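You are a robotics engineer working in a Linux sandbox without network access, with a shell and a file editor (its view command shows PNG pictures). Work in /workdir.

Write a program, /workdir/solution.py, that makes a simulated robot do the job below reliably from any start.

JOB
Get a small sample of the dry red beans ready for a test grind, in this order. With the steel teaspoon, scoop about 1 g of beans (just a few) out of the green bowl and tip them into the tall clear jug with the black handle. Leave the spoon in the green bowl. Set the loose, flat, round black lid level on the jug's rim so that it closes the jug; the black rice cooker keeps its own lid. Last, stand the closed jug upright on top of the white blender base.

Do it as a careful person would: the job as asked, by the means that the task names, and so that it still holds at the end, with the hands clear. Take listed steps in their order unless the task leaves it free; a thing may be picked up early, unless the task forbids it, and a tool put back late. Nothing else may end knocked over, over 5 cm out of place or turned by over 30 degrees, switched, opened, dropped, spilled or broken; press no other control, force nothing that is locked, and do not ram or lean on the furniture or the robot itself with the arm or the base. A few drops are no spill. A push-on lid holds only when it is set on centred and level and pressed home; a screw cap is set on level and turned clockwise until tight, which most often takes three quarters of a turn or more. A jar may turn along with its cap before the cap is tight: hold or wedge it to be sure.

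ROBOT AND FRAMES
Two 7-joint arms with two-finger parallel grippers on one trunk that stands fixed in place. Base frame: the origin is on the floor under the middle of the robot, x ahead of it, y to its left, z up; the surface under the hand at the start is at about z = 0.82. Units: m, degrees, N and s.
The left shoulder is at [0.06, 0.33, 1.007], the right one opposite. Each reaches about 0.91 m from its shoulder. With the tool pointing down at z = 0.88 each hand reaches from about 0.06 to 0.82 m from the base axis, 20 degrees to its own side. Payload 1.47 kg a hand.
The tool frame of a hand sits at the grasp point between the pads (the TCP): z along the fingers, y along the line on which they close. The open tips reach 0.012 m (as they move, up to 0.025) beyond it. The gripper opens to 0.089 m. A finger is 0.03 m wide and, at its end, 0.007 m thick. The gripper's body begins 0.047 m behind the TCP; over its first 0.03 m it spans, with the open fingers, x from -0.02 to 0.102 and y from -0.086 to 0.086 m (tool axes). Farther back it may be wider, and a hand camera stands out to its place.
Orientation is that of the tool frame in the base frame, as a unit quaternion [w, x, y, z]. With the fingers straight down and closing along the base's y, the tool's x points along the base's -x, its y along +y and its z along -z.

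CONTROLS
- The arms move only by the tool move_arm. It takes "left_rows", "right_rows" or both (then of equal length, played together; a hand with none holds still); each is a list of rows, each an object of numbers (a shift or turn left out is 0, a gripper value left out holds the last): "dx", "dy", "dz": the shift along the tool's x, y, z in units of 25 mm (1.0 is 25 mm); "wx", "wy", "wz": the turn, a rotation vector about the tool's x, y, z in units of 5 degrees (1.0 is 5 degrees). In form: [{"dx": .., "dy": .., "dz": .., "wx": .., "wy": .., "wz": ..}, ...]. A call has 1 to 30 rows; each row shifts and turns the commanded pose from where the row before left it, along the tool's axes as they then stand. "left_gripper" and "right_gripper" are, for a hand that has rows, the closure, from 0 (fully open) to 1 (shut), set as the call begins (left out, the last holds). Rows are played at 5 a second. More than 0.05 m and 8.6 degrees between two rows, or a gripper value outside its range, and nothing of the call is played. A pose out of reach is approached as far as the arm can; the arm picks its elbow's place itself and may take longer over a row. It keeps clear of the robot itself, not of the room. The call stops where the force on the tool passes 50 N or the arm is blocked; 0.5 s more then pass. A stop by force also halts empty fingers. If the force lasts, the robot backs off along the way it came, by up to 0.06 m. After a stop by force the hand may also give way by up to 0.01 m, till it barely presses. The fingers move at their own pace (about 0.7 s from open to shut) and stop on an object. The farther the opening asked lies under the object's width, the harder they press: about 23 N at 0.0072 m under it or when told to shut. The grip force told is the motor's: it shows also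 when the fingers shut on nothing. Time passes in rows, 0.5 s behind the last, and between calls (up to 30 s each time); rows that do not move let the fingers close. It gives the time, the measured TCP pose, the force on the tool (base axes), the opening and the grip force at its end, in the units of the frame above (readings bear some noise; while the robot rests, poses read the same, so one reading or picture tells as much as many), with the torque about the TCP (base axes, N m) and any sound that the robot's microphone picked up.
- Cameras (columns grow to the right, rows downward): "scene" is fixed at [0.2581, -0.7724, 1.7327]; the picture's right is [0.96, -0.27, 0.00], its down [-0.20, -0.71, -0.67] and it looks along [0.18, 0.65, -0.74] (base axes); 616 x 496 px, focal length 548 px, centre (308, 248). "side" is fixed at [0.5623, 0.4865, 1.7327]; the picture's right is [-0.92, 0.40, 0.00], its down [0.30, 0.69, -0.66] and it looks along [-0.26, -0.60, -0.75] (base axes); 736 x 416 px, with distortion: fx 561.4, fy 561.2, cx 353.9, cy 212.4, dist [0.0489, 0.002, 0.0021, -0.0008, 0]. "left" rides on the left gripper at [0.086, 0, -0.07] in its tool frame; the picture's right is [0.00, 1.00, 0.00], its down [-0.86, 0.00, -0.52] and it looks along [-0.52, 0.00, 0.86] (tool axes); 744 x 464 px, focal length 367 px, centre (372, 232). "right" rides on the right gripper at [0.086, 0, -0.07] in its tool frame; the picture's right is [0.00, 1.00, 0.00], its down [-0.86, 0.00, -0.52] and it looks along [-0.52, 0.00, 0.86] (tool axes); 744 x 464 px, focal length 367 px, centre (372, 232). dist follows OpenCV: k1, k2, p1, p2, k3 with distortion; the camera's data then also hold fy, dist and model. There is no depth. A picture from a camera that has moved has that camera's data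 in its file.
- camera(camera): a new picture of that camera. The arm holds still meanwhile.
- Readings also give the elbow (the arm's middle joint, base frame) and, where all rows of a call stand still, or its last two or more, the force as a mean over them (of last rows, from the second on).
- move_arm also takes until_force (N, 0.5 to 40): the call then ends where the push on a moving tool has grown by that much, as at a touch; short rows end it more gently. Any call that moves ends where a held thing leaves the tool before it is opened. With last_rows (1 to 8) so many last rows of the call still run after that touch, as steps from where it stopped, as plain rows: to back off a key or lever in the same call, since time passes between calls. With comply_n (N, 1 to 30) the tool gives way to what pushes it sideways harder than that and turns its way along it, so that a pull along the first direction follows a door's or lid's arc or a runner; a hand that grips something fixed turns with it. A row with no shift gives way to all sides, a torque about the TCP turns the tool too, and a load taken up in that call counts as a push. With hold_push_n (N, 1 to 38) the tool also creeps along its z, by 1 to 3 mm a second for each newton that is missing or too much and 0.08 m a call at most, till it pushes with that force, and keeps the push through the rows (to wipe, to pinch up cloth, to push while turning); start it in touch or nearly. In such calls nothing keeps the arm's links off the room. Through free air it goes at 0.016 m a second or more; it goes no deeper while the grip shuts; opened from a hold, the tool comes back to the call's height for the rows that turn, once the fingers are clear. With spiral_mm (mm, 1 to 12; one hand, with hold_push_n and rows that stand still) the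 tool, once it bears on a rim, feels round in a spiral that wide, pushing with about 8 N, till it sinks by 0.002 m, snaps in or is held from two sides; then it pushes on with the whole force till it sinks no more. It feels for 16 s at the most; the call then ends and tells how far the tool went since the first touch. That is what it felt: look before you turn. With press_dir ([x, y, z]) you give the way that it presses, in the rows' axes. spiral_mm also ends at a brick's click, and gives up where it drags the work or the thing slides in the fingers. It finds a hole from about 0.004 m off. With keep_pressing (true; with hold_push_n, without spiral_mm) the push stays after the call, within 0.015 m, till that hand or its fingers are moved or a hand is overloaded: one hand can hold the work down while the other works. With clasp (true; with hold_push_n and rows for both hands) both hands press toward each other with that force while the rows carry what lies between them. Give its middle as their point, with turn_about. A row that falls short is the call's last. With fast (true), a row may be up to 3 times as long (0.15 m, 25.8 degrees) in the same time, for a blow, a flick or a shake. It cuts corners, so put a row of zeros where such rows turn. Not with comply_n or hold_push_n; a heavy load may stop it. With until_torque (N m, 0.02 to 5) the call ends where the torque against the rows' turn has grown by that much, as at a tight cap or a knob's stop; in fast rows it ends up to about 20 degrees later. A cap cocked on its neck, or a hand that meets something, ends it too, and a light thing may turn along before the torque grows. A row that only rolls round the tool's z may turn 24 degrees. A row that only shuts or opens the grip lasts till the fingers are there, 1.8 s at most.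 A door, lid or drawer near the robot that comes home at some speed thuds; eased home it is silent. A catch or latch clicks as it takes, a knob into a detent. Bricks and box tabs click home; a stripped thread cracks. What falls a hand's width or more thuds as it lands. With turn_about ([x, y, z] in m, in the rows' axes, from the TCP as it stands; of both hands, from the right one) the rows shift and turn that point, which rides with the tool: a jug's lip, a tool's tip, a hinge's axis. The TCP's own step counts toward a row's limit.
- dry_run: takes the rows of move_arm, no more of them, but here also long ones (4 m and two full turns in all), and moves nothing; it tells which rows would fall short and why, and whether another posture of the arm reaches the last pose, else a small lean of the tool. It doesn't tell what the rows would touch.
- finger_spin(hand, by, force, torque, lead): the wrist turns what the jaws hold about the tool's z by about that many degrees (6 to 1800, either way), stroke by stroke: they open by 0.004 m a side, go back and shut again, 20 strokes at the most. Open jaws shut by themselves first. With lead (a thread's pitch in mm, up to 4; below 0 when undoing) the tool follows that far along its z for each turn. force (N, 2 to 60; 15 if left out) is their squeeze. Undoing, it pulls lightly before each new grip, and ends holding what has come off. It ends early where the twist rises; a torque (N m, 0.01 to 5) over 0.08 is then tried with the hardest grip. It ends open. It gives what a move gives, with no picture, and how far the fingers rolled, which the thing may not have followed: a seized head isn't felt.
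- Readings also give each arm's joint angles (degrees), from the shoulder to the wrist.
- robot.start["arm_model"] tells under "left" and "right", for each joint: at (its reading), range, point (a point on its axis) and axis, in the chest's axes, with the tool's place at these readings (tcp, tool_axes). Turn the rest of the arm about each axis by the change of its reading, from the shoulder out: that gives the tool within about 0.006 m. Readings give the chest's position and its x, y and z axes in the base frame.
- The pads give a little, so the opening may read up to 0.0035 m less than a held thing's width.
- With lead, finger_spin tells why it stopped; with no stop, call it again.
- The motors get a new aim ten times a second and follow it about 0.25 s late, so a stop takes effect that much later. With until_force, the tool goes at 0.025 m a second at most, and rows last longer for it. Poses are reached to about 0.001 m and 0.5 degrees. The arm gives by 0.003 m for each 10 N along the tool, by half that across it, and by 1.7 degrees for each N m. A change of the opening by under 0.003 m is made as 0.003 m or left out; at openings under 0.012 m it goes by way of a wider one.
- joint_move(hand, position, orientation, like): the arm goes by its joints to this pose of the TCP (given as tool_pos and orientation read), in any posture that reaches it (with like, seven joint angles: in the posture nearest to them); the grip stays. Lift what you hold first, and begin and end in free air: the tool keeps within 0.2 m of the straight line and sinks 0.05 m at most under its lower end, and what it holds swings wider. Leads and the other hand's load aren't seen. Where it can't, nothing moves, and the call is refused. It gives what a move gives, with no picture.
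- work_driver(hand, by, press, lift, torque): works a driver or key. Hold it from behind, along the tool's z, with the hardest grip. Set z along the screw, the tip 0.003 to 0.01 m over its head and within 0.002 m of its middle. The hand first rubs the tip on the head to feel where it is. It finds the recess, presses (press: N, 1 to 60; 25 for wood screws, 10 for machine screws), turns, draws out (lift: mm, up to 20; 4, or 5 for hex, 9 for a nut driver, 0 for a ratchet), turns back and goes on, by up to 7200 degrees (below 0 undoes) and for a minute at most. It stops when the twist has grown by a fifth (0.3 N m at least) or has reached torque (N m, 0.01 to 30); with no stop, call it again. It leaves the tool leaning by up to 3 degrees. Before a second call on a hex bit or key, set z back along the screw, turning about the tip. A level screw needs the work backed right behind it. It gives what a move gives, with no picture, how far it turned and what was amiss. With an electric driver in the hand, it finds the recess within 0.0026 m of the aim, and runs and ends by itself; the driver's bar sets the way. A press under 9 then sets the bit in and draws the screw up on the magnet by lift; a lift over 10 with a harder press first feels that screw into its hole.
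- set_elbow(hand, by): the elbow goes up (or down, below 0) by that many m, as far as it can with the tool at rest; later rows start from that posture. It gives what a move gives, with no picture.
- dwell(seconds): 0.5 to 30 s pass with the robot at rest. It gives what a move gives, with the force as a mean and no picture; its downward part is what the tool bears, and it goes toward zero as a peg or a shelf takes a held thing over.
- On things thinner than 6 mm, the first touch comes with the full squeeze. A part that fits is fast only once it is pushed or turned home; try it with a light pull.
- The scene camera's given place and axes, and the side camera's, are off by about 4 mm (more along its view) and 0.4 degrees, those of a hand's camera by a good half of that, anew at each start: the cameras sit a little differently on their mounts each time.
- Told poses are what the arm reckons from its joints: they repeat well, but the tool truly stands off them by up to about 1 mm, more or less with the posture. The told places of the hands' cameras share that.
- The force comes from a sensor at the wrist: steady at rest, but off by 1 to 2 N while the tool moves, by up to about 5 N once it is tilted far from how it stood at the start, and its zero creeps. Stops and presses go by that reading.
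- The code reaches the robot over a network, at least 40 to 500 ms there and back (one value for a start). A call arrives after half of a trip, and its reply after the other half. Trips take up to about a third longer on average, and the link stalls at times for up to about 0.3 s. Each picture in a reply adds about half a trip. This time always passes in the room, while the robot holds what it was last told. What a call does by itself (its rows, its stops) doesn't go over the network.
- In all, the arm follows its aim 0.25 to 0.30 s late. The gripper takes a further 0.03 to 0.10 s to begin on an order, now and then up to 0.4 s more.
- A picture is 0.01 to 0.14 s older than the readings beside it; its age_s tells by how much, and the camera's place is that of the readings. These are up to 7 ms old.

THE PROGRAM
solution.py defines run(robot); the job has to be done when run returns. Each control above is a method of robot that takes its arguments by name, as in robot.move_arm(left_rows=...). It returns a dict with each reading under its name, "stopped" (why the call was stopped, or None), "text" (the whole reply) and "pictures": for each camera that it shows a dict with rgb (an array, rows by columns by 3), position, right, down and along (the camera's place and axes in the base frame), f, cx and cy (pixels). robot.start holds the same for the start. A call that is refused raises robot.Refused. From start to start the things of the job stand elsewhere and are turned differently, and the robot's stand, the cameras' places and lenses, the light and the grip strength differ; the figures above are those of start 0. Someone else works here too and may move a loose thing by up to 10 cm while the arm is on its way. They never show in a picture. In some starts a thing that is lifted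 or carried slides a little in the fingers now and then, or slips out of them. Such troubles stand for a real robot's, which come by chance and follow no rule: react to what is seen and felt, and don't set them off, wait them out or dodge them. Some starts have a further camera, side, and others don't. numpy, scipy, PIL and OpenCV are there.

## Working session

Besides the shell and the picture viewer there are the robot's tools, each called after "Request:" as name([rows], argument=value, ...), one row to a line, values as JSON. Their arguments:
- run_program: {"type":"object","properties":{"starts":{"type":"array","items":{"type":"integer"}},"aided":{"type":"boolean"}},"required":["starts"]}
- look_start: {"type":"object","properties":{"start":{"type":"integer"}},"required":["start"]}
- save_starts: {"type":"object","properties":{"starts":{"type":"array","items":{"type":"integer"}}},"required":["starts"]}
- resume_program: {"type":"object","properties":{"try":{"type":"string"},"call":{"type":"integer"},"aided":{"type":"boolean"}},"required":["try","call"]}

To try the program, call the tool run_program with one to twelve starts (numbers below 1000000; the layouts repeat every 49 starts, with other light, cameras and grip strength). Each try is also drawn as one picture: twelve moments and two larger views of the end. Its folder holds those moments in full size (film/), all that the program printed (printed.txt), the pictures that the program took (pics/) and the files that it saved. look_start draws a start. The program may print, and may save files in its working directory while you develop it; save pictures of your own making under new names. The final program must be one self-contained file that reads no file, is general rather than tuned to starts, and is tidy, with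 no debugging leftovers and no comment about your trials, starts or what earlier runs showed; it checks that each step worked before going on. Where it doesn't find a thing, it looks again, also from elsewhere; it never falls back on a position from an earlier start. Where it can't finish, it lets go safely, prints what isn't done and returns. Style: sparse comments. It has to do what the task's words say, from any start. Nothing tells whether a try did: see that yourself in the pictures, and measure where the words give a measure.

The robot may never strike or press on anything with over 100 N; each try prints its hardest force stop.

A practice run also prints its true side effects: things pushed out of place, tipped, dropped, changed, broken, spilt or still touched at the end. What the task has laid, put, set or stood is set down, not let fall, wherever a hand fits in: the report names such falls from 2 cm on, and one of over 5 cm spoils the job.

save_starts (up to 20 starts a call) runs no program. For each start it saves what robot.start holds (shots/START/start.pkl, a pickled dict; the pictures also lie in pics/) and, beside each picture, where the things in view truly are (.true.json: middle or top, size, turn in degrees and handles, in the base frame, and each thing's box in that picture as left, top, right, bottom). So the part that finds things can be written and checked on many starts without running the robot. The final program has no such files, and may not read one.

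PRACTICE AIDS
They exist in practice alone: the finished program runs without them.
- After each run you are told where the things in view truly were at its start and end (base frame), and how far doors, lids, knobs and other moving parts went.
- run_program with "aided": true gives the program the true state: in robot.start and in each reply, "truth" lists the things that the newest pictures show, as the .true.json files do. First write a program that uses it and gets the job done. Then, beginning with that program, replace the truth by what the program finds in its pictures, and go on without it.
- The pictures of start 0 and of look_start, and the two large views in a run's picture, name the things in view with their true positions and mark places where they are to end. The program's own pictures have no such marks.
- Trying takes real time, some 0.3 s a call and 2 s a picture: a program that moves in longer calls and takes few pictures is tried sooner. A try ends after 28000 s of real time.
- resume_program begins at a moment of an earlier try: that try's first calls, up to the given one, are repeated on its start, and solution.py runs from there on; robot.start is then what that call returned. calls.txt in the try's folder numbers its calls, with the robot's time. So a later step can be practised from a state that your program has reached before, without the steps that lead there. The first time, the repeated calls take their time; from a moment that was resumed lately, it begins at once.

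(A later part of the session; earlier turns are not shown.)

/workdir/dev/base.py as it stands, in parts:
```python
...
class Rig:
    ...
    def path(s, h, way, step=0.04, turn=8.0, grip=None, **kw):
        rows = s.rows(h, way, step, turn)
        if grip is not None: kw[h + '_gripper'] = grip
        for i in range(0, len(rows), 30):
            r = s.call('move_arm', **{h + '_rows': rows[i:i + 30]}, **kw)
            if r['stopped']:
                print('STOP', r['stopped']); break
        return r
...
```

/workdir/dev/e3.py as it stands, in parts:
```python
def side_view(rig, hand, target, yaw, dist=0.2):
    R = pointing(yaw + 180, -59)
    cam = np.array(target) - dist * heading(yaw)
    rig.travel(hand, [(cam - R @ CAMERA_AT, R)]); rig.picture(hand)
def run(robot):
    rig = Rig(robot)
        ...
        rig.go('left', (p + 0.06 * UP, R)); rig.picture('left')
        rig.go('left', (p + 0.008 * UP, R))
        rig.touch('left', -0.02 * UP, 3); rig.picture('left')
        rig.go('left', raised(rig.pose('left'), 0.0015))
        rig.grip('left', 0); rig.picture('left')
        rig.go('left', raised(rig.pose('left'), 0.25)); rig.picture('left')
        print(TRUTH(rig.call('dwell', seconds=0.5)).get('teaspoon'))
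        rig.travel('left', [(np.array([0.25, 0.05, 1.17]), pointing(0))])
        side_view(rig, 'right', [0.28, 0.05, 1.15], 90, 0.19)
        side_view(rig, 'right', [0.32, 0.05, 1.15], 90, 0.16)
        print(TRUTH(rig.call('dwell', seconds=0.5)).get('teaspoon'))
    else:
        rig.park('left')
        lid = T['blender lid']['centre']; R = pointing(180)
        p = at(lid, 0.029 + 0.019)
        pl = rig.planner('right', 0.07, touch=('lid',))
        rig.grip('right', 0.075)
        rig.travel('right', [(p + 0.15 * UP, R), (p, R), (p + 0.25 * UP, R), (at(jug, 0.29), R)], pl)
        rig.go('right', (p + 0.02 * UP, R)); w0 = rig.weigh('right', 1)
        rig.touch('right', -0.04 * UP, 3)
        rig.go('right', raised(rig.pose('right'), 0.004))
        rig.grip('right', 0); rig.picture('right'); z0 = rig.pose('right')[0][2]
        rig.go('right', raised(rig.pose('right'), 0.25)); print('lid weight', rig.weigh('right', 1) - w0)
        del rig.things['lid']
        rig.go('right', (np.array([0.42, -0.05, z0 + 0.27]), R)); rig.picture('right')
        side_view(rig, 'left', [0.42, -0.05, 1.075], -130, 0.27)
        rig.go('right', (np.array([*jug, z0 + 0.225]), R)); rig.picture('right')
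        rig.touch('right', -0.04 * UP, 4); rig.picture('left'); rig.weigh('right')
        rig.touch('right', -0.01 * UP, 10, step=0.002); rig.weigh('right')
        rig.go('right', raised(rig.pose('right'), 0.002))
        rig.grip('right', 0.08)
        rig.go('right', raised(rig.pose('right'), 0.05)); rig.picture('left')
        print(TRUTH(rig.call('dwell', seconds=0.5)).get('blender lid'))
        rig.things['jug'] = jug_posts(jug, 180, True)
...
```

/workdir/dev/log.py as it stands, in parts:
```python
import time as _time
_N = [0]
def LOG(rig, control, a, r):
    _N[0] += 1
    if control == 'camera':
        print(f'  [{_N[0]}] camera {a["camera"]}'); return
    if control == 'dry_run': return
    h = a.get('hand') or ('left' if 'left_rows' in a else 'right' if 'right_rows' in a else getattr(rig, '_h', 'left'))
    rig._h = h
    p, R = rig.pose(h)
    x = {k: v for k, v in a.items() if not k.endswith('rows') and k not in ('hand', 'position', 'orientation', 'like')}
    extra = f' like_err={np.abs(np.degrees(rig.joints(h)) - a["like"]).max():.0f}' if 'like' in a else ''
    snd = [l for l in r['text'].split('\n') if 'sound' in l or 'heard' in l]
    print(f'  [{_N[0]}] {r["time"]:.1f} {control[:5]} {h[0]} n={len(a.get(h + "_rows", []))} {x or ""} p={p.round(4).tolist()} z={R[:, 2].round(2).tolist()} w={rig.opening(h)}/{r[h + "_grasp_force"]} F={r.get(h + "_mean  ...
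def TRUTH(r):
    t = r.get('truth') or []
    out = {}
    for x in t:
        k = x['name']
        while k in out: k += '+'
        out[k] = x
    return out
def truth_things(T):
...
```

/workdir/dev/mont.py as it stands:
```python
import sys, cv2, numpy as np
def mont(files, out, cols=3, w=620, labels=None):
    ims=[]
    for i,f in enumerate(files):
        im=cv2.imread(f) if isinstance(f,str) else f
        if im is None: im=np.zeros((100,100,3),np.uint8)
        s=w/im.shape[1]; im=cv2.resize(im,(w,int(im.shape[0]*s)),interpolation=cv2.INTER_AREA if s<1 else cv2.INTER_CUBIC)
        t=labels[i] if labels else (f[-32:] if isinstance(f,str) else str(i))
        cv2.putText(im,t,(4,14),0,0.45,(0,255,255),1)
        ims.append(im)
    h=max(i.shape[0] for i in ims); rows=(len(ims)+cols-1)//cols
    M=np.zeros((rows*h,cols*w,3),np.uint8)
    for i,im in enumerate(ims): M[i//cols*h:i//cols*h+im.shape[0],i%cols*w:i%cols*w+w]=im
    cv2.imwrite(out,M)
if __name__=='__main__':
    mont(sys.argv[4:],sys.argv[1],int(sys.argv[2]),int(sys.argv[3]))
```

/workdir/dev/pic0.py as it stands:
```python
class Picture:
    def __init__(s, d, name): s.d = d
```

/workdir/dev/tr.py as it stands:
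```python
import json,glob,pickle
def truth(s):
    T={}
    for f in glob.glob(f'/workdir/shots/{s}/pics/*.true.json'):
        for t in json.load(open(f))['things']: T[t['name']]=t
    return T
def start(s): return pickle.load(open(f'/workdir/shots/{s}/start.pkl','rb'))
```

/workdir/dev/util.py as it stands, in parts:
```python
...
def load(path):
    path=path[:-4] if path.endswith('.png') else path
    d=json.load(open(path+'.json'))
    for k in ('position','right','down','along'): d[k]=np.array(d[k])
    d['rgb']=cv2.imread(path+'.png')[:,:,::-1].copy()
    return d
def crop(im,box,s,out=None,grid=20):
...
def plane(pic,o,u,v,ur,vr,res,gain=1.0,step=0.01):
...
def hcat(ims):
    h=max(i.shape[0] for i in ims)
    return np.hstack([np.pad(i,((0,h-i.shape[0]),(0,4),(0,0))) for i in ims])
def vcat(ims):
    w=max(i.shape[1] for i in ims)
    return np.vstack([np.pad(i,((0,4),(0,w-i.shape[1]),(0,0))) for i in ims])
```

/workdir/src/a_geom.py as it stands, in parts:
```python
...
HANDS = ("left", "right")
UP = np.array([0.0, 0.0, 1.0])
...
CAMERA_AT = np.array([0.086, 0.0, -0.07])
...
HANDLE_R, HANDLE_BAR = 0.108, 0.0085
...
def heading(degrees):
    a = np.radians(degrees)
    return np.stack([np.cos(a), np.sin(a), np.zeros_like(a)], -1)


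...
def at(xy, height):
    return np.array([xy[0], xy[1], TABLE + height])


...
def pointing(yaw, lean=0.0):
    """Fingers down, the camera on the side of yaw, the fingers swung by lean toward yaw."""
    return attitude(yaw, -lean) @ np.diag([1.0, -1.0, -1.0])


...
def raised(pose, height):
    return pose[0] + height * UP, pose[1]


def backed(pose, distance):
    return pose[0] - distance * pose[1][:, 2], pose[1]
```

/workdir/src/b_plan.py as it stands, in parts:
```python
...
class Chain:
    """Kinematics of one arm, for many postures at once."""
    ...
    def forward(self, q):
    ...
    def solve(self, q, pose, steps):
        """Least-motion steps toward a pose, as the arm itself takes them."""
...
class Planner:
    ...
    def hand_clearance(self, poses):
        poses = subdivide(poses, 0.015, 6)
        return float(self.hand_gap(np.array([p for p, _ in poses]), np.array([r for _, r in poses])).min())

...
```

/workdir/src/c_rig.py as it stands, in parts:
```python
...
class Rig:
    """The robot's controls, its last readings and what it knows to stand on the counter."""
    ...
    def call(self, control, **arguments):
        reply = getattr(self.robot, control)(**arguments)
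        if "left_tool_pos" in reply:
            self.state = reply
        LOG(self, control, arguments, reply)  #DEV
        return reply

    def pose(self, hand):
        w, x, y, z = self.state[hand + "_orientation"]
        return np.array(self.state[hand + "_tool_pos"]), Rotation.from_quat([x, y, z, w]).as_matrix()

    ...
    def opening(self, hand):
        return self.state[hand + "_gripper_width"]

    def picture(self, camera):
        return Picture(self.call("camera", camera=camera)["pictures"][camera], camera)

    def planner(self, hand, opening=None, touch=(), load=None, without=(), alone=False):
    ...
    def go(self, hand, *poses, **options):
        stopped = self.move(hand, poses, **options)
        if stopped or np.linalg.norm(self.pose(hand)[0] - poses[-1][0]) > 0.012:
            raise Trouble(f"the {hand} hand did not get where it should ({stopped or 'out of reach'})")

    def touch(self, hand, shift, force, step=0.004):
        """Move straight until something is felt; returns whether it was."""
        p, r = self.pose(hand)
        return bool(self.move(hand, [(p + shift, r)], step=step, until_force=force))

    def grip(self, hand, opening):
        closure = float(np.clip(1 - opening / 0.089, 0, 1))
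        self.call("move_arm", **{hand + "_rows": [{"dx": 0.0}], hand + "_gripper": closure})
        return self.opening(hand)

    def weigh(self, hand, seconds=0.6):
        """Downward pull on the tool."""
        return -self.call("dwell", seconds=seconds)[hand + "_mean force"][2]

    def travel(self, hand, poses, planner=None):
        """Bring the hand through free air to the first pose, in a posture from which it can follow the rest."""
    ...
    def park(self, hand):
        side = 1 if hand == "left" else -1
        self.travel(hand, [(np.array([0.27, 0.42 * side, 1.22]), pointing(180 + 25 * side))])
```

```bash
cd /workdir; python3 - <<'E'
s=open('dev/e3.py').read()
s=s.replace("""    R = pointing(yaw + 180, -59)
    cam = np.array(target) - dist * heading(yaw)
    rig.travel(hand, [(cam - R @ CAMERA_AT, R)]); rig.picture(hand)
""","""    for d in (dist, dist + 0.03, dist + 0.06, dist + 0.1):
        for dy in (0, 15, -15, 30):
            R = pointing(yaw + dy + 180, -59)
            cam = np.array(target) - d * heading(yaw + dy)
            try:
                rig.travel(hand, [(cam - R @ CAMERA_AT, R)]); rig.picture(hand); print('view', d, dy); return
            except Trouble as e: pass
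    print('no view')
""")
s=s.replace("        side_view(rig, 'right', [0.28, 0.05, 1.15], 90, 0.19)\n","        side_view(rig, 'right', [0.31, 0.05, 1.15], 90, 0.2)\n").replace("        side_view(rig, 'right', [0.32, 0.05, 1.15], 90, 0.16)\n","")
s=s.replace("[0.42, -0.05, 1.075], -130, 0.27","[0.42, -0.05, 1.08], -60, 0.27")
open('dev/e3.py','w').write(s)
E
cat > dev/fake.py <<'E'
import sys,time; sys.path.insert(0,'/workdir/dev')
from tr import *
class Fake:
    class Refused(Exception): pass
    def __init__(s,n):
        s.start=start(n); s.start['truth']=list(truth(n).values()); s.st=dict(s.start); s.st['text']=''
        s.ch={h:Chain(s.start['arm_model'][h],np.array(s.start['chest position'])) for h in HANDS}
        s.t=0
    def set(s,h,q):
        p,R,_,_=s.ch[h].forward(q[None]); x,y,z,w=Rotation.from_matrix(R[0]).as_quat()
        s.st=dict(s.st); s.st.update({h+'_tool_pos':p[0].tolist(),h+'_orientation':[w,x,y,z],h+'_joint angles':np.degrees(q).tolist(),'time':s.t}); return s.st
    def joint_move(s,hand,like,**k):
        s.t+=1+np.abs(np.array(like)-s.st[hand+'_joint angles']).max()/50
        return s.set(hand,np.radians(like))
    def move_arm(s,**k):
        for h in HANDS:
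            if h+'_gripper' in k: s.st[h+'_gripper_width']=0.089*(1-k[h+'_gripper'])
            if h+'_rows' in k:
                s.t+=0.8+0.2*len(k[h+'_rows'])
                q=np.radians(s.st[h+'_joint angles'])[None]; p,R,_,_=s.ch[h].forward(q); p=p[0];R=R[0]
                for r in k[h+'_rows']:
                    p=p+R@np.array([r.get(a,0) for a in('dx','dy','dz')])*.025; R=R@Rotation.from_rotvec(np.array([r.get(a,0) for a in('wx','wy','wz')])*5,degrees=True).as_matrix()
                    q,_=s.ch[h].solve(q,(p,R),5)
                s.set(h,q[0])
        return s.st
    def camera(s,camera): return {'pictures':{camera:s.start['pictures'].get(camera)}}
    def dwell(s,seconds): return {**s.st,'left_mean force':[0,0,0],'right_mean force':[0,0,0]}
E
cat src/a_geom.py src/b_plan.py src/c_rig.py dev/log.py dev/pic0.py dev/e3.py > solution.py
python3 - <<'E'
exec(open('/workdir/solution.py').read()); exec(open('/workdir/dev/fake.py').read())
def LOG(rig,c,a,r):
    if c=='joint_move': print('  joint',a['hand'],np.round(a['like']))
for n in (0,49):
    t=time.time()
    try: run(Fake(n))
    except Trouble as e:
        import traceback; traceback.print_exc(limit=2)
    print(time.time()-t)
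E
```

```text
['bowl', 'jug', 'lid', 'base', 'cooker', 'plastic mug']
clear 0.006891270309686663
  joint left [ 129.  -41.  -52.  113.  -31.   94. -157.]
{'name': 'teaspoon', 'centre': [0.279, 0.057, 0.827], 'size': [0.14, 0.029, 0.014], 'yaw': 121.0, 'tilt': 0, 'foot_top_z': [0.82, 0.834], 'handles': [[0.289, 0.04, 0.827]], 'box': [314, 0, 353, 26]}
  joint left [ 13. -41.  16. 103.  11. 107. -27.]
  joint left [-27. -47.  44. 103.  33. 111.  19.]
  joint right [ 14. -19. -15. 135. -95.  -5. -87.]
  joint right [   5.  -14.    6.  116. -118.  -75.  -95.]
view 0.2 0
{'name': 'teaspoon', 'centre': [0.279, 0.057, 0.827], 'size': [0.14, 0.029, 0.014], 'yaw': 121.0, 'tilt': 0, 'foot_top_z': [0.82, 0.834], 'handles': [[0.289, 0.04, 0.827]], 'box': [314, 0, 353, 26]}
0.48105788230895996
['bowl', 'jug', 'lid', 'base']
lid weight 0
  joint left [  26.  -37.  -15.  129.  -61.   53. -141.]
  joint left [  33.  -34.  -19.  138. -131.  -40.  -76.]
view 0.27 0
{'name': 'blender lid', 'centre': [0.416, -0.317, 0.839], 'size': [0.148, 0.144, 0.039], 'yaw': -121.0, 'tilt': 0, 'foot_top_z': [0.82, 0.859], 'handles': [[0.416, -0.317, 0.853]], 'box': [54, 104, 164, 203]}
  joint left [-19. -56. -55. 134. -94. -46. -71.]
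  joint left [   9.  -61.  -15.  135.  -89.   70. -101.]
  joint left [  25.  -44.  -21.  106.  -16.  115. -152.]
clear 0.028683948427438734
  joint right [120. -16. -57.  95. -44.  59. -11.]
  joint right [ 85. -16.  -0. 143. -68.  69. 121.]
jug weight 0
{'name': 'blender jug', 'centre': [0.445, 0.026, 0.923], 'size': [0.19, 0.136, 0.205], 'yaw': -180.0, 'tilt': 0, 'foot_top_z': [0.82, 1.025], 'handles': [[0.362, 0.026, 0.947]], 'box': [270, 131, 396, 309]}
{'name': 'blender jug', 'centre': [0.445, 0.026, 0.923], 'size': [0.19, 0.136, 0.205], 'yaw': -180.0, 'tilt': 0, 'foot_top_z': [0.82, 1.025], 'handles': [[0.362, 0.026, 0.947]], 'box': [270, 131, 396, 309]}
1.2383055686950684
```

Request:
run_program(starts=[0,49], aided=true)

```text
start 0: the program ran to its end; ended at 31 s after 19 calls; force stops 0; side effects: teaspoon is still touched; picture: runs/006_start0/film.png
truly, at the start (base frame, m): teaspoon middle [0.279, 0.057, 0.827], turned 121.0 degrees; plastic bowl middle [0.39, -0.114, 0.85], turned 180.0 degrees; blender jug middle [0.445, 0.026, 0.923], turned 180.0 degrees; blender lid middle [0.416, -0.317, 0.839], turned -121.0 degrees; blender middle [0.685, -0.29, 0.895], turned -23.0 degrees; rice cooker lid middle [0.663, 0.246, 1.035], turned -90.0 degrees; plastic mug middle [0.348, 0.242, 0.868], turned 20.0 degrees; rice cooker heat dial middle [0.533, 0.246, 0.872], turned to 210.0 degrees (shut 210.0, open 0.0)
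truly, at the end (base frame, m): teaspoon middle [0.28, 0.053, 1.15], turned 9.0 degrees; plastic bowl middle [0.39, -0.114, 0.85], turned 180.0 degrees; blender jug middle [0.445, 0.026, 0.923], turned 180.0 degrees; blender lid middle [0.416, -0.317, 0.839], turned -121.0 degrees; blender middle [0.685, -0.29, 0.895], turned -23.0 degrees; plastic mug middle [0.348, 0.242, 0.868], turned 20.0 degrees
truly, parts that move: rice cooker heat dial turns from 210 (shut) to 0 (open) degrees: 210 at the start, 210 to 210 on the way, 210 at the end; blender drive turns from 0 (shut) to 180 (open) degrees: -0 at the start, -0 to -0 on the way, -0 at the end; blender speed dial turns from 0 (shut) to 120 (open) degrees: 0 at the start, 0 to 0 on the way, 0 at the end
ke_err=3  
  [4] 8.7 move_ l n=5  p=[0.2949, 0.0317, 0.9048] z=[0.0, 0.0, -1.0] w=0.0248/0.1 F=[0.5, -0.2, 0.2] T=[0.03, 0.07, 0.0] q=[128, -39, -69, 138, -41, 65, -155]  
  [5] camera left
  [6] 10.2 move_ l n=2  p=[0.2937, 0.0315, 0.8517] z=[-0.0, 0.0, -1.0] w=0.0248/0.2 F=[0.0, 0.1, 0.0] T=[-0.02, 0.0, 0.01] q=[133, -35, -80, 142, -44, 55, -154]  
  [7] 11.6 move_ l n=5 {'until_force': 3} p=[0.2943, 0.0307, 0.8453] z=[-0.0, 0.0, -1.0] w=0.0248/0.0 F=[0.1, -0.3, 0.4] T=[0.0, -0.02, 0.01] q=[134, -35, -81, 142, -45, 54, -154]  stopped in row 4 (left hand): the force on the tool changed by as much as was asked; the commanded pose now li
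  [8] camera left
  [9] 12.9 move_ l n=1  p=[0.2939, 0.0309, 0.8466] z=[-0.0, 0.0, -1.0] w=0.0248/0.0 F=[-0.1, 0.0, -0.3] T=[-0.01, -0.01, 0.0] q=[134, -35, -81, 142, -45, 54, -154]  
  [10] 14.1 move_ l n=1 {'left_gripper': 1.0} p=[0.2946, 0.0309, 0.8474] z=[0.0, 0.0, -1.0] w=0.0079/22.7 F=[-0.11, 0.1, 0.6] T=[-0.08, -0.06, -0.03] q=[134, -35, -81, 142, -45, 54, -154]  
  [11] camera left
  [12] 16.6 move_ l n=7  p=[0.2943, 0.0307, 1.0961] z=[-0.0, 0.0, -1.0] w=0.0029/20.2 F=[-0.2, 0.0, -0.8] T=[-0.01, -0.04, 0.0] q=[126, -38, -51, 113, -29, 93, -159]  
  [13] camera left
  [14] 18.1 dwell l n=0 {'seconds': 0.5} p=[0.2941, 0.0309, 1.0965] z=[-0.0, 0.0, -1.0] w=0.0029/20.2 F=[-0.25, -0.12, -0.54] T=[0.02, -0.05, 0.0] q=[126, -38, -51, 113, -29, 93, -159]  
{'name': 'teaspoon', 'centre': [0.276, 0.055, 1.076], 'size': [0.14, 0.029, 0.014], 'yaw': 130.0, 'tilt': 94, 'foot_top_z': [1.057, 1.095], 'handles': [[0.289, 0.04, 1.074]]}
  [15] 22.6 joint l n=0  p=[0.2504, 0.0505, 1.1705] z=[0.0, -0.0, -1.0] w=0.0029/20.1 F=[0.0, 0.0, -0.3] T=[0.0, 0.02, 0.0] q=[-27, -46, 44, 103, 32, 110, 19] like_err=1  
  [16] 27.1 joint r n=0  p=[0.5689, -0.2464, 1.118] z=[0.89, 0.12, -0.43] w=0.0888/0.0 F=[-0.4, 1.4, -2.1] T=[0.0, -0.3, -0.18] q=[13, -20, -14, 135, -94, -5, -88] like_err=1  
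  [17] 29.4 joint r n=0  p=[0.31, -0.045, 1.1877] z=[0.0, 0.86, -0.52] w=0.0888/0.0 F=[-0.5, 0.8, -1.5] T=[0.16, -0.03, -0.03] q=[5, -14, 6, 115, -118, -75, -95] like_err=1  
  [18] camera right
view 0.2 0
  [19] 30.9 dwell r n=0 {'seconds': 0.5} p=[0.3101, -0.0451, 1.1876] z=[-0.0, 0.86, -0.52] w=0.0888/0.1 F=[-0.43, 0.95, -1.54] T=[0.16, -0.01, -0.01] q=[5, -14, 6, 115, -118, -75, -95]  
{'name': 'teaspoon', 'centre': [0.28, 0.053, 1.15], 'size': [0.14, 0.029, 0.014], 'yaw': 9.0, 'tilt': 93, 'foot_top_z': [1.131, 1.169], 'handles': [[0.261, 0.05, 1.149]]}

start 49: the program crashed; ended at 37 s after 28 calls; force stops 0; side effects: none; picture: runs/006_start49/film.png
truly, at the start (base frame, m): teaspoon middle [0.279, 0.057, 0.827], turned 121.0 degrees; plastic bowl middle [0.39, -0.114, 0.85], turned 180.0 degrees; blender jug middle [0.445, 0.026, 0.923], turned -180.0 degrees; blender lid middle [0.416, -0.317, 0.839], turned -121.0 degrees; blender middle [0.685, -0.29, 0.895], turned -23.0 degrees
truly, at the end (base frame, m): teaspoon middle [0.279, 0.057, 0.827], turned 121.0 degrees; plastic bowl middle [0.39, -0.114, 0.85], turned 180.0 degrees; blender jug middle [0.445, 0.026, 0.923], turned -180.0 degrees; blender lid middle [0.469, 0.026, 1.032], turned -122.0 degrees; blender middle [0.685, -0.29, 0.895], turned -23.0 degrees; plastic mug middle [0.347, 0.242, 0.868], turned 20.0 degrees; rice cooker lid middle [0.663, 0.246, 1.035], turned -90.0 degrees; rice cooker heat dial middle [0.533, 0.246, 0.872], turned to 210.0 degrees (shut 210.0, open 0.0); rice cooker middle [0.663, 0.246, 0.915], turned -90.0 degrees; plastic mug middle [0.447, 0.372, 0.868], turned 20.0 degrees; blender drive middle [0.685, -0.29, 0.966], turned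 to -0.0 degrees (shut 0.0, open 180.0)
truly, parts that move: blender speed dial turns from 0 (shut) to 120 (open) degrees: 0 at the start, 0 to 0 on the way, 0 at the end; blender drive turns from 0 (shut) to 180 (open) degrees: -0 at the start, -0 to -0 on the way, -0 at the end; rice cooker heat dial turns from 210 (shut) to 0 (open) degrees: 210 at the start, 210 to 210 on the way, 210 at the end
 z=[0.0, 0.0, -1.0] w=0.0518/27.9 F=[0.1, -0.2, 0.2] T=[0.01, -0.02, -0.02] q=[77, 17, -43, 85, 12, 82, -147]  stopped in row 10 (right hand): the force on the tool changed by as much as was asked; the commanded pose now 
  [20] camera left
  [21] 29.9 dwell r n=0 {'seconds': 0.6} p=[0.4701, 0.0254, 1.0598] z=[-0.0, 0.0, -1.0] w=0.0518/28.3 F=[0.17, 0.12, 0.04] T=[0.06, -0.02, -0.01] q=[77, 17, -43, 85, 12, 82, -147]  
  [22] 31.5 move_ r n=5 {'until_force': 10} p=[0.4705, 0.0256, 1.0597] z=[0.0, 0.0, -1.0] w=0.0518/27.4 F=[0.2, 0.0, 0.1] T=[0.05, -0.05, -0.01] q=[76, 17, -43, 85, 12, 82, -147]  stopped in row 5 (right hand): the force on the tool changed by as much as was asked; the commanded pose now l
  [23] 32.6 dwell r n=0 {'seconds': 0.6} p=[0.4705, 0.0256, 1.0598] z=[-0.0, 0.0, -1.0] w=0.0518/27.6 F=[0.3, 0.04, 0.03] T=[0.05, -0.03, -0.02] q=[76, 17, -43, 85, 12, 82, -147]  
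  [24] 34.2 move_ r n=1  p=[0.4699, 0.0258, 1.0602] z=[-0.0, 0.0, -1.0] w=0.0518/28.0 F=[0.1, 0.2, -0.9] T=[-0.04, 0.01, 0.0] q=[76, 17, -43, 85, 12, 83, -147]  
  [25] 35.2 move_ r n=1 {'right_gripper': 0.10112359550561789} p=[0.4703, 0.0261, 1.0605] z=[-0.0, 0.0, -1.0] w=0.08/0.1 F=[0.17, -0.11, -0.27] T=[0.0, 0.04, -0.01] q=[76, 17, -43, 85, 12, 83, -147]  
  [26] 36.2 move_ r n=2  p=[0.4708, 0.0256, 1.1099] z=[-0.0, 0.0, -1.0] w=0.08/0.1 F=[0.2, -0.2, -0.2] T=[0.03, 0.02, -0.01] q=[73, 18, -42, 74, 12, 92, -147]  
  [27] camera left
  [28] 37.4 dwell r n=0 {'seconds': 0.5} p=[0.4705, 0.0258, 1.1099] z=[-0.0, 0.0, -1.0] w=0.08/0.0 F=[0.32, -0.05, -0.03] T=[0.0, 0.06, -0.01] q=[73, 18, -42, 74, 12, 92, -147]  
{'name': 'blender lid', 'centre': [0.469, 0.026, 1.032], 'size': [0.148, 0.144, 0.039], 'yaw': -122.0, 'tilt': 0, 'foot_top_z': [1.013, 1.052], 'handles': [[0.469, 0.026, 1.046]]}
Traceback (most recent call last):
  File "solution.py", line 502, in run
    rig.park('left')
    ~~~~~~~~^^^^^^^^
  File "solution.py", line 406, in park
    self.travel(hand, [(np.array([0.27, 0.42 * side, 1.22]), pointing(180 + 25 * side))])
    ~~~~~~~~~~~^^^^^^^^^^^^^^^^^^^^^^^^^^^^^^^^^^^^^^^^^^^^^^^^^^^^^^^^^^^^^^^^^^^^^^^^^^
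  File "solution.py", line 392, in travel
    raise Trouble(f"the {hand} arm finds no clear way")
<run_path>.Trouble: the left arm finds no clear way
```

```bash
cd /workdir; ls -l --time-style=full-iso runs; for r in runs/006* runs/007*; do cut -c1-250 $r/printed.txt; done
```

```text
total 16
drwxr-xr-x 4 agent agent 4096 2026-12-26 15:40:28.652199819 +0000 004_start0
drwxr-xr-x 4 agent agent 4096 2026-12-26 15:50:07.936227513 +0000 005_start0
drwxr-xr-x 4 agent agent 4096 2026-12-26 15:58:29.808251505 +0000 006_start0
drwxr-xr-x 4 agent agent 4096 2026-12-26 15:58:33.220251668 +0000 006_start49
['bowl', 'jug', 'lid', 'base', 'cooker', 'plastic mug']
  [1] 2.5 move_ r n=5  p=[0.271, -0.4196, 1.2203] z=[0.01, 0.0, -1.0] w=0.0888/0.1 F=[0.0, 0.0, 0.1] T=[0.0, 0.0, 0.0] q=[59, -55, -27, 103, -27, 125, -129]  
clear 0.006891270309686663
  [2] 4.1 move_ l n=1 {'left_gripper': 0.7191011235955056} p=[0.3873, 0.0579, 1.2088] z=[0.0, 0.0, -1.0] w=0.0248/0.1 F=[0.06, 0.0, -0.12] T=[0.0, 0.0, 0.0] q=[35, -4, 5, 81, 0, 103, -141]  
  [3] 6.9 joint l n=0  p=[0.294, 0.0314, 1.0937] z=[0.0, -0.0, -1.0] w=0.0248/0.1 F=[-0.4, 0.0, 0.2] T=[0.0, -0.04, 0.0] q=[126, -39, -52, 113, -30, 93, -158] like_err=3  
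  [4] 8.7 move_ l n=5  p=[0.2949, 0.0317, 0.9048] z=[0.0, 0.0, -1.0] w=0.0248/0.1 F=[0.5, -0.2, 0.2] T=[0.03, 0.07, 0.0] q=[128, -39, -69, 138, -41, 65, -155]  
  [5] camera left
  [6] 10.2 move_ l n=2  p=[0.2937, 0.0315, 0.8517] z=[-0.0, 0.0, -1.0] w=0.0248/0.2 F=[0.0, 0.1, 0.0] T=[-0.02, 0.0, 0.01] q=[133, -35, -80, 142, -44, 55, -154]  
  [7] 11.6 move_ l n=5 {'until_force': 3} p=[0.2943, 0.0307, 0.8453] z=[-0.0, 0.0, -1.0] w=0.0248/0.0 F=[0.1, -0.3, 0.4] T=[0.0, -0.02, 0.01] q=[134, -35, -81, 142, -45, 54, -154]  stopped in row 4 (left hand): the force on the tool changed by as muc
  [8] camera left
  [9] 12.9 move_ l n=1  p=[0.2939, 0.0309, 0.8466] z=[-0.0, 0.0, -1.0] w=0.0248/0.0 F=[-0.1, 0.0, -0.3] T=[-0.01, -0.01, 0.0] q=[134, -35, -81, 142, -45, 54, -154]  
  [10] 14.1 move_ l n=1 {'left_gripper': 1.0} p=[0.2946, 0.0309, 0.8474] z=[0.0, 0.0, -1.0] w=0.0079/22.7 F=[-0.11, 0.1, 0.6] T=[-0.08, -0.06, -0.03] q=[134, -35, -81, 142, -45, 54, -154]  
  [11] camera left
  [12] 16.6 move_ l n=7  p=[0.2943, 0.0307, 1.0961] z=[-0.0, 0.0, -1.0] w=0.0029/20.2 F=[-0.2, 0.0, -0.8] T=[-0.01, -0.04, 0.0] q=[126, -38, -51, 113, -29, 93, -159]  
  [13] camera left
  [14] 18.1 dwell l n=0 {'seconds': 0.5} p=[0.2941, 0.0309, 1.0965] z=[-0.0, 0.0, -1.0] w=0.0029/20.2 F=[-0.25, -0.12, -0.54] T=[0.02, -0.05, 0.0] q=[126, -38, -51, 113, -29, 93, -159]  
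{'name': 'teaspoon', 'centre': [0.276, 0.055, 1.076], 'size': [0.14, 0.029, 0.014], 'yaw': 130.0, 'tilt': 94, 'foot_top_z': [1.057, 1.095], 'handles': [[0.289, 0.04, 1.074]]}
  [15] 22.6 joint l n=0  p=[0.2504, 0.0505, 1.1705] z=[0.0, -0.0, -1.0] w=0.0029/20.1 F=[0.0, 0.0, -0.3] T=[0.0, 0.02, 0.0] q=[-27, -46, 44, 103, 32, 110, 19] like_err=1  
  [16] 27.1 joint r n=0  p=[0.5689, -0.2464, 1.118] z=[0.89, 0.12, -0.43] w=0.0888/0.0 F=[-0.4, 1.4, -2.1] T=[0.0, -0.3, -0.18] q=[13, -20, -14, 135, -94, -5, -88] like_err=1  
  [17] 29.4 joint r n=0  p=[0.31, -0.045, 1.1877] z=[0.0, 0.86, -0.52] w=0.0888/0.0 F=[-0.5, 0.8, -1.5] T=[0.16, -0.03, -0.03] q=[5, -14, 6, 115, -118, -75, -95] like_err=1  
  [18] camera right
view 0.2 0
  [19] 30.9 dwell r n=0 {'seconds': 0.5} p=[0.3101, -0.0451, 1.1876] z=[-0.0, 0.86, -0.52] w=0.0888/0.1 F=[-0.43, 0.95, -1.54] T=[0.16, -0.01, -0.01] q=[5, -14, 6, 115, -118, -75, -95]  
{'name': 'teaspoon', 'centre': [0.28, 0.053, 1.15], 'size': [0.14, 0.029, 0.014], 'yaw': 9.0, 'tilt': 93, 'foot_top_z': [1.131, 1.169], 'handles': [[0.261, 0.05, 1.149]]}
['bowl', 'jug', 'lid', 'base']
  [1] 2.4 move_ l n=8  p=[0.2696, 0.4201, 1.2199] z=[0.0, -0.0, -1.0] w=0.089/0.0 F=[-0.2, 0.0, -0.3] T=[0.0, -0.02, -0.01] q=[28, -45, -22, 106, -17, 116, -150]  
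  [2] 3.4 move_ r n=1 {'right_gripper': 0.1573033707865168} p=[0.3237, -0.2189, 1.2288] z=[-0.0, -0.0, -1.0] w=0.0749/0.0 F=[0.07, 0.0, -0.04] T=[-0.02, 0.02, -0.01] q=[71, -33, -26, 98, -15, 112, -137]  
  [3] 5.3 move_ r n=6  p=[0.4157, -0.3163, 1.0184] z=[-0.0, -0.0, -1.0] w=0.0749/0.1 F=[0.3, 0.0, 0.2] T=[0.0, 0.03, -0.01] q=[67, -41, -49, 129, -30, 82, -149]  
  [4] 6.7 move_ r n=4  p=[0.4167, -0.3173, 0.8882] z=[0.0, 0.0, -1.0] w=0.0749/0.1 F=[0.1, -0.1, 0.2] T=[0.0, 0.01, 0.0] q=[70, -36, -64, 145, -38, 59, -148]  
  [5] 8.2 dwell r n=0 {'seconds': 1} p=[0.4168, -0.3171, 0.8885] z=[0.0, 0.0, -1.0] w=0.0749/0.2 F=[0.15, 0.01, 0.11] T=[0.01, 0.03, 0.0] q=[70, -36, -64, 145, -38, 59, -148]  
  [6] 10.5 move_ r n=10 {'until_force': 3} p=[0.4176, -0.3168, 0.8621] z=[0.0, 0.0, -1.0] w=0.0749/0.0 F=[0.0, 0.4, 1.0] T=[-0.03, 0.01, -0.02] q=[72, -33, -69, 146, -39, 54, -148]  stopped in row 8 (right hand): the force on the tool changed by as m
  [7] 11.3 move_ r n=1  p=[0.4173, -0.3171, 0.8659] z=[0.0, 0.0, -1.0] w=0.0749/0.1 F=[0.2, 0.3, -0.1] T=[-0.04, 0.03, -0.01] q=[72, -34, -68, 146, -39, 54, -148]  
  [8] 13.0 move_ r n=1 {'right_gripper': 1.0} p=[0.4178, -0.3173, 0.8677] z=[0.01, 0.0, -1.0] w=0.0518/27.5 F=[0.3, -0.39, 3.25] T=[-0.02, 0.04, 0.05] q=[71, -34, -68, 146, -39, 54, -148]  
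  [9] camera right
  [10] 15.1 move_ r n=7  p=[0.4181, -0.317, 1.116] z=[0.01, 0.0, -1.0] w=0.0518/27.3 F=[0.1, -0.1, -0.9] T=[0.01, 0.0, -0.01] q=[68, -38, -44, 113, -25, 95, -152]  
  [11] 16.7 dwell r n=0 {'seconds': 1} p=[0.4182, -0.317, 1.116] z=[0.01, 0.0, -1.0] w=0.0518/27.6 F=[0.05, -0.01, -0.99] T=[0.01, 0.0, -0.01] q=[68, -38, -44, 113, -25, 95, -152]  
lid weight 1.1
  [12] 18.7 move_ r n=7  p=[0.4195, -0.0503, 1.1377] z=[-0.0, 0.0, -1.0] w=0.0518/27.4 F=[0.3, -0.3, -0.6] T=[0.02, 0.01, -0.02] q=[81, -4, -41, 92, -2, 91, -140]  
  [13] camera right
  [14] 21.5 joint l n=0  p=[0.5018, 0.3279, 1.2558] z=[0.95, 0.18, -0.23] w=0.089/0.1 F=[0.0, -0.1, 0.3] T=[-0.01, 0.03, 0.0] q=[26, -47, -18, 140, -82, 27, -110] like_err=1  
  [15] 23.6 joint l n=0  p=[0.3367, 0.0931, 1.1171] z=[0.43, -0.74, -0.51] w=0.089/0.0 F=[-0.4, -0.3, 0.1] T=[0.02, -0.05, 0.05] q=[32, -34, -18, 139, -130, -40, -78] like_err=2  
  [16] camera left
view 0.27 0
  [17] 25.7 move_ r n=3  p=[0.47, 0.026, 1.0947] z=[-0.0, 0.0, -1.0] w=0.0518/28.0 F=[0.1, 0.1, -0.9] T=[0.0, 0.02, -0.02] q=[76, 18, -44, 78, 13, 89, -147]  
  [18] camera right
  [19] 28.6 move_ r n=10 {'until_force': 4} p=[0.4704, 0.0264, 1.0599] z=[0.0, 0.0, -1.0] w=0.0518/27.9 F=[0.1, -0.2, 0.2] T=[0.01, -0.02, -0.02] q=[77, 17, -43, 85, 12, 82, -147]  stopped in row 10 (right hand): the force on the tool changed by as m
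  [20] camera left
  [21] 29.9 dwell r n=0 {'seconds': 0.6} p=[0.4701, 0.0254, 1.0598] z=[-0.0, 0.0, -1.0] w=0.0518/28.3 F=[0.17, 0.12, 0.04] T=[0.06, -0.02, -0.01] q=[77, 17, -43, 85, 12, 82, -147]  
  [22] 31.5 move_ r n=5 {'until_force': 10} p=[0.4705, 0.0256, 1.0597] z=[0.0, 0.0, -1.0] w=0.0518/27.4 F=[0.2, 0.0, 0.1] T=[0.05, -0.05, -0.01] q=[76, 17, -43, 85, 12, 82, -147]  stopped in row 5 (right hand): the force on the tool changed by as muc
  [23] 32.6 dwell r n=0 {'seconds': 0.6} p=[0.4705, 0.0256, 1.0598] z=[-0.0, 0.0, -1.0] w=0.0518/27.6 F=[0.3, 0.04, 0.03] T=[0.05, -0.03, -0.02] q=[76, 17, -43, 85, 12, 82, -147]  
  [24] 34.2 move_ r n=1  p=[0.4699, 0.0258, 1.0602] z=[-0.0, 0.0, -1.0] w=0.0518/28.0 F=[0.1, 0.2, -0.9] T=[-0.04, 0.01, 0.0] q=[76, 17, -43, 85, 12, 83, -147]  
  [25] 35.2 move_ r n=1 {'right_gripper': 0.10112359550561789} p=[0.4703, 0.0261, 1.0605] z=[-0.0, 0.0, -1.0] w=0.08/0.1 F=[0.17, -0.11, -0.27] T=[0.0, 0.04, -0.01] q=[76, 17, -43, 85, 12, 83, -147]  
  [26] 36.2 move_ r n=2  p=[0.4708, 0.0256, 1.1099] z=[-0.0, 0.0, -1.0] w=0.08/0.1 F=[0.2, -0.2, -0.2] T=[0.03, 0.02, -0.01] q=[73, 18, -42, 74, 12, 92, -147]  
  [27] camera left
  [28] 37.4 dwell r n=0 {'seconds': 0.5} p=[0.4705, 0.0258, 1.1099] z=[-0.0, 0.0, -1.0] w=0.08/0.0 F=[0.32, -0.05, -0.03] T=[0.0, 0.06, -0.01] q=[73, 18, -42, 74, 12, 92, -147]  
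{'name': 'blender lid', 'centre': [0.469, 0.026, 1.032], 'size': [0.148, 0.144, 0.039], 'yaw': -122.0, 'tilt': 0, 'foot_top_z': [1.013, 1.052], 'handles': [[0.469, 0.026, 1.046]]}
Traceback (most recent call last):
  File "solution.py", line 502, in run
    rig.park('left')
    ~~~~~~~~^^^^^^^^
  File "solution.py", line 406, in park
    self.travel(hand, [(np.array([0.27, 0.42 * side, 1.22]), pointing(180 + 25 * side))])
    ~~~~~~~~~~~^^^^^^^^^^^^^^^^^^^^^^^^^^^^^^^^^^^^^^^^^^^^^^^^^^^^^^^^^^^^^^^^^^^^^^^^^^
  File "solution.py", line 392, in travel
    raise Trouble(f"the {hand} arm finds no clear way")
<run_path>.Trouble: the left arm finds no clear waycut: 'runs/007*/printed.txt': No such file or directory
```

```bash
cd /workdir; ls runs/006_start0/pics runs/006_start49/pics | grep png | tr '\n' ' '; python3 - <<'E'
exec(open('/workdir/dev/util.py').read())
f=sorted(glob.glob('runs/006_start0/pics/*.png'))[4:]
ims=[crop(load(x)['rgb'],(272,0,472,340),1.5,grid=0) for x in f[:4]]
s=plane(load(f[4]),[0.25,0.0505,1.1705],[1,0,0],[0,0,1],(-0.06,0.12),(-0.05,0.0),0.00025,1.3)
g=sorted(glob.glob('runs/006_start49/pics/*.png'))[4:]
l=[cv2.resize((255*(cv2.imread(x)/255.)**0.7).astype(np.uint8),None,fx=.66,fy=.66) for x in (g[0],g[2],g[3],g[5])]
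cv2.imwrite('tmp/m.png',vcat([hcat(ims+[s]),hcat(l)]))
E
```

```text
000_left.png 000_right.png 000_scene.png 000_side.png 006_left.png 009_left.png 013_left.png 015_left.png 022_right.png 000_left.png 000_right.png 000_scene.png 000_side.png 011_right.png 016_right.png 020_left.png 022_right.png 025_left.png 033_left.png 
```

View /workdir/tmp/m.png

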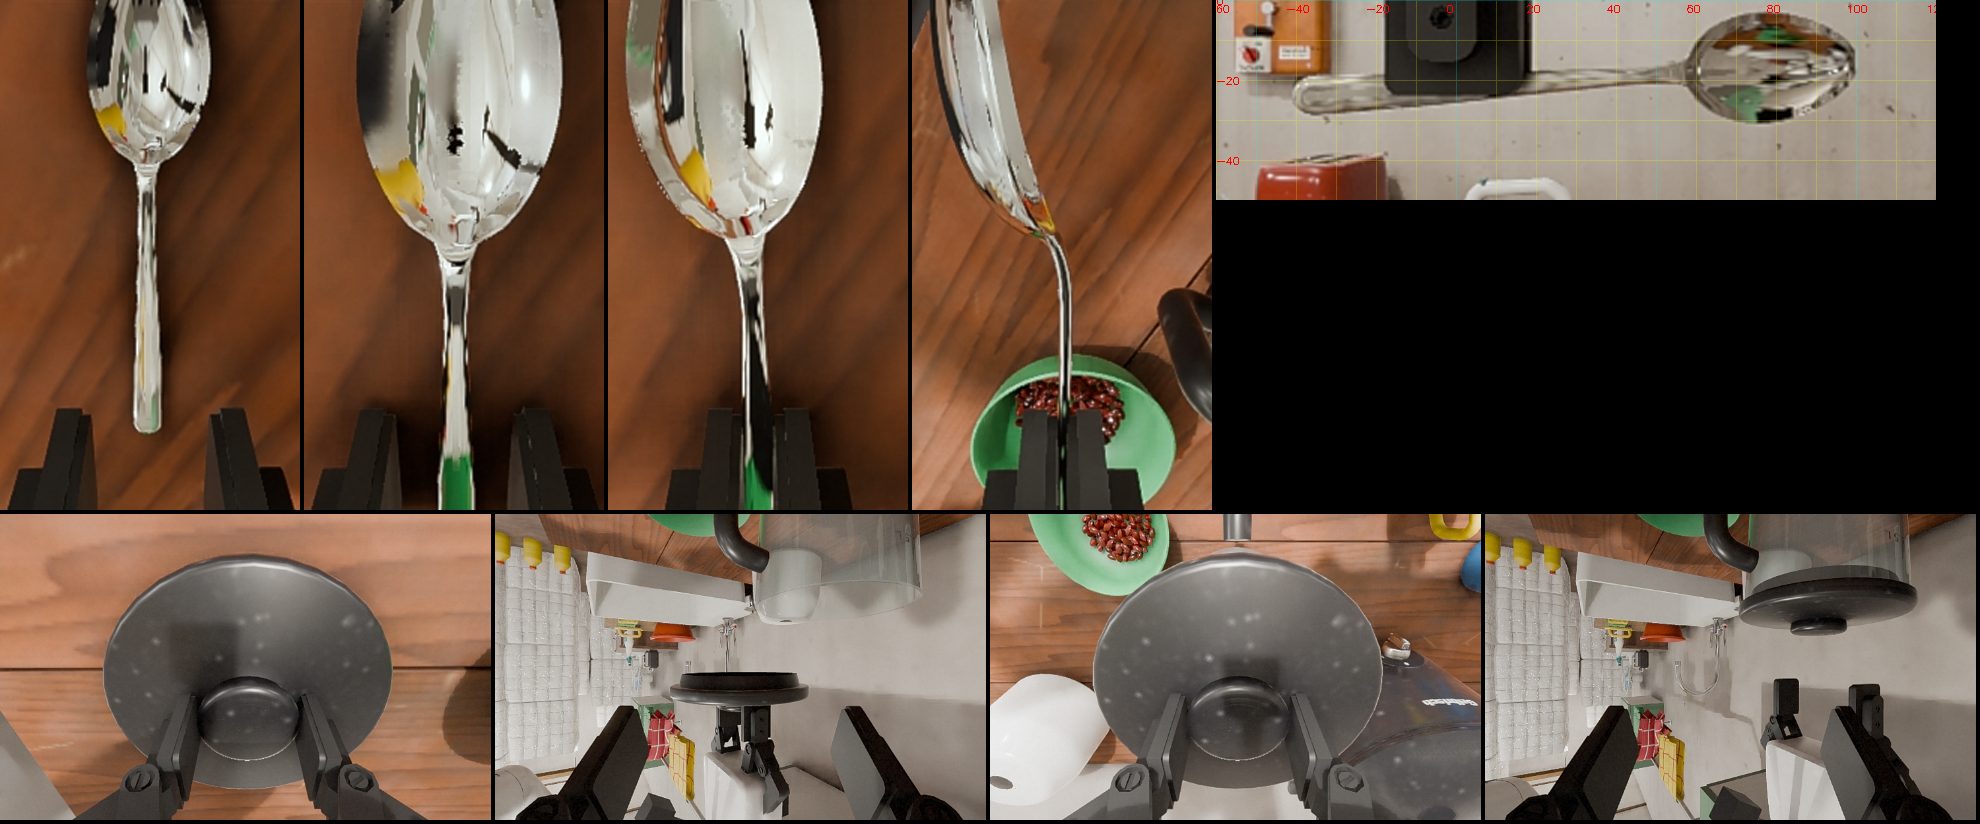

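```bash
cd /workdir; python3 - <<'E'
import sys; sys.path.insert(0,'dev')
from tr import *
s=open('dev/log.py').read()
s=s.replace("_N = [0]\n","_N = [0]\n_F = open('log.txt', 'a', buffering=1)\ndef SAY(*a):\n    print(*a, file=_F)\n")
s=s.replace("print(f'  [","SAY(f'  [")
s+="_IDS = "+repr({tuple(start(i)['left_tool_pos']):i for i in range(52)})+"\n"
s+="_TRUE = "+repr({i:{k:{a:b for a,b in t.items() if a in('centre','yaw')} for k,t in truth(i).items() if k in ('teaspoon','plastic bowl','blender jug','blender lid','blender')} for i in range(49)})+"\n"
s+='''def SID(robot):
    p = np.array(robot.start['left_tool_pos'])
    return _IDS[min(_IDS, key=lambda k: np.abs(np.array(k) - p).max())]
'''
open('dev/log.py','w').write(s)
E
cat > dev/e4.py <<'E'
def spoon_now(rig):
    t = TRUTH(rig.call('dwell', seconds=0.5)).get('teaspoon'); return t
def run(robot):
    rig = Rig(robot); n = SID(robot)
    T = TRUTH(robot.start); rig.things = truth_things(T)
    V = {1: (0.05, 0.0003, 0), 50: (0.05, 0.002, 0), 4: (0.04, 0.0003, 0), 5: (0.06, 0.0003, 0), 8: (0.05, 0.0003, 20), 9: (0.07, 0.0003, 0), 15: (0.04, 0.0003, 15), 22: (0.03, 0.0003, 0), 35: (0.06, 0.0003, 25)}
    if n in V:
        g, dz, lean = V[n]
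        rig.park('right'); rig.grip('left', 0.02)
        sp = _TRUE[n % 49]['teaspoon']
        for k in range(3):
            yaw = sp['yaw']; R = pointing(yaw, lean)
            p = at(sp['centre'], 0.015 * np.sin(np.radians(lean))) + (g - 0.07) * heading(yaw) - 0.025 * R[:, 2]
            if k == 0:
                pl = rig.planner('left', 0.025, touch=('table',))
                poses = [(p + 0.2 * UP, R), (p, R)]
                print('clear', round(pl.hand_clearance(poses), 3))
                rig.travel('left', poses, pl); rig.picture('left')
                sp = spoon_now(rig)
                p = at(sp['centre'], 0.015 * np.sin(np.radians(lean))) + (g - 0.07) * heading(yaw) - 0.025 * R[:, 2]
            rig.go('left', (p + 0.006 * UP, R))
            rig.touch('left', -0.015 * UP, 3, step=0.002)
            z = rig.pose('left')[0][2]
            if dz > 0.001: rig.go('left', raised(rig.pose('left'), dz))
            w1 = rig.grip('left', 0); t1 = spoon_now(rig); z1 = rig.pose('left')[0][2]
            if k == 0: rig.picture('left')
            rig.go('left', raised(rig.pose('left'), 0.03), step=0.01); t2 = spoon_now(rig); w2 = rig.opening('left')
            rig.call('dwell', seconds=2); t3 = spoon_now(rig); w3 = rig.opening('left')
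            if k == 0: rig.picture('left')
            print(V[n], 'z', round(z - p[2], 4), round(z1 - z, 4), 'w', w1, w2, w3, 'tilt', t1['tilt'], t2['tilt'], t3['tilt'], t3['foot_top_z'])
            rig.go('left', raised(rig.pose('left'), -0.027), step=0.01); rig.grip('left', 0.02)
            rig.go('left', raised(rig.pose('left'), 0.02)); sp = spoon_now(rig)
            if sp['tilt'] > 20: break
    else:
        j = T['blender jug']; jug = np.array(j['centre'][:2]) - 0.025 * heading(j['yaw'])[:2]
        rig.park('left')
        lean, h = {0: (60, 0.135), 49: (90, 0.135), 38: (55, 0.168)}[n]
        R = pointing(0, lean); p = at(jug, h) + HANDLE_R * heading(180) - 0.003 * R[:, 2]
        rig.grip('right', 0.05)
        pl = rig.planner('right', 0.05, touch=('jug',))
        poses = [backed((p, R), 0.06), (p, R), (p + 0.05 * UP, R)]
        print('clear', pl.hand_clearance(poses))
        rig.travel('right', poses, pl); rig.picture('right')
        rig.go('right', (p, R), step=0.015); w0 = rig.weigh('right', 1); T0 = np.array(rig.state['right_ft_torque'])
        print(rig.grip('right', 0), rig.state['right_grasp_force']); rig.picture('right')
        rig.go('right', (p + 0.03 * UP, R), step=0.005); print('jug weight', rig.weigh('right', 1) - w0, rig.state['right_ft_torque'] - T0)
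        rig.picture('right')
        print(TRUTH(rig.call('dwell', seconds=0.5)).get('blender jug'))
        print(TRUTH(rig.call('dwell', seconds=5)).get('blender jug')); rig.picture('side')
        rig.touch('right', -0.04 * UP, 8)
        rig.grip('right', 0.05)
E
cat src/a_geom.py src/b_plan.py src/c_rig.py dev/log.py dev/pic0.py dev/e4.py > solution.py
```

```text
(no output)
```

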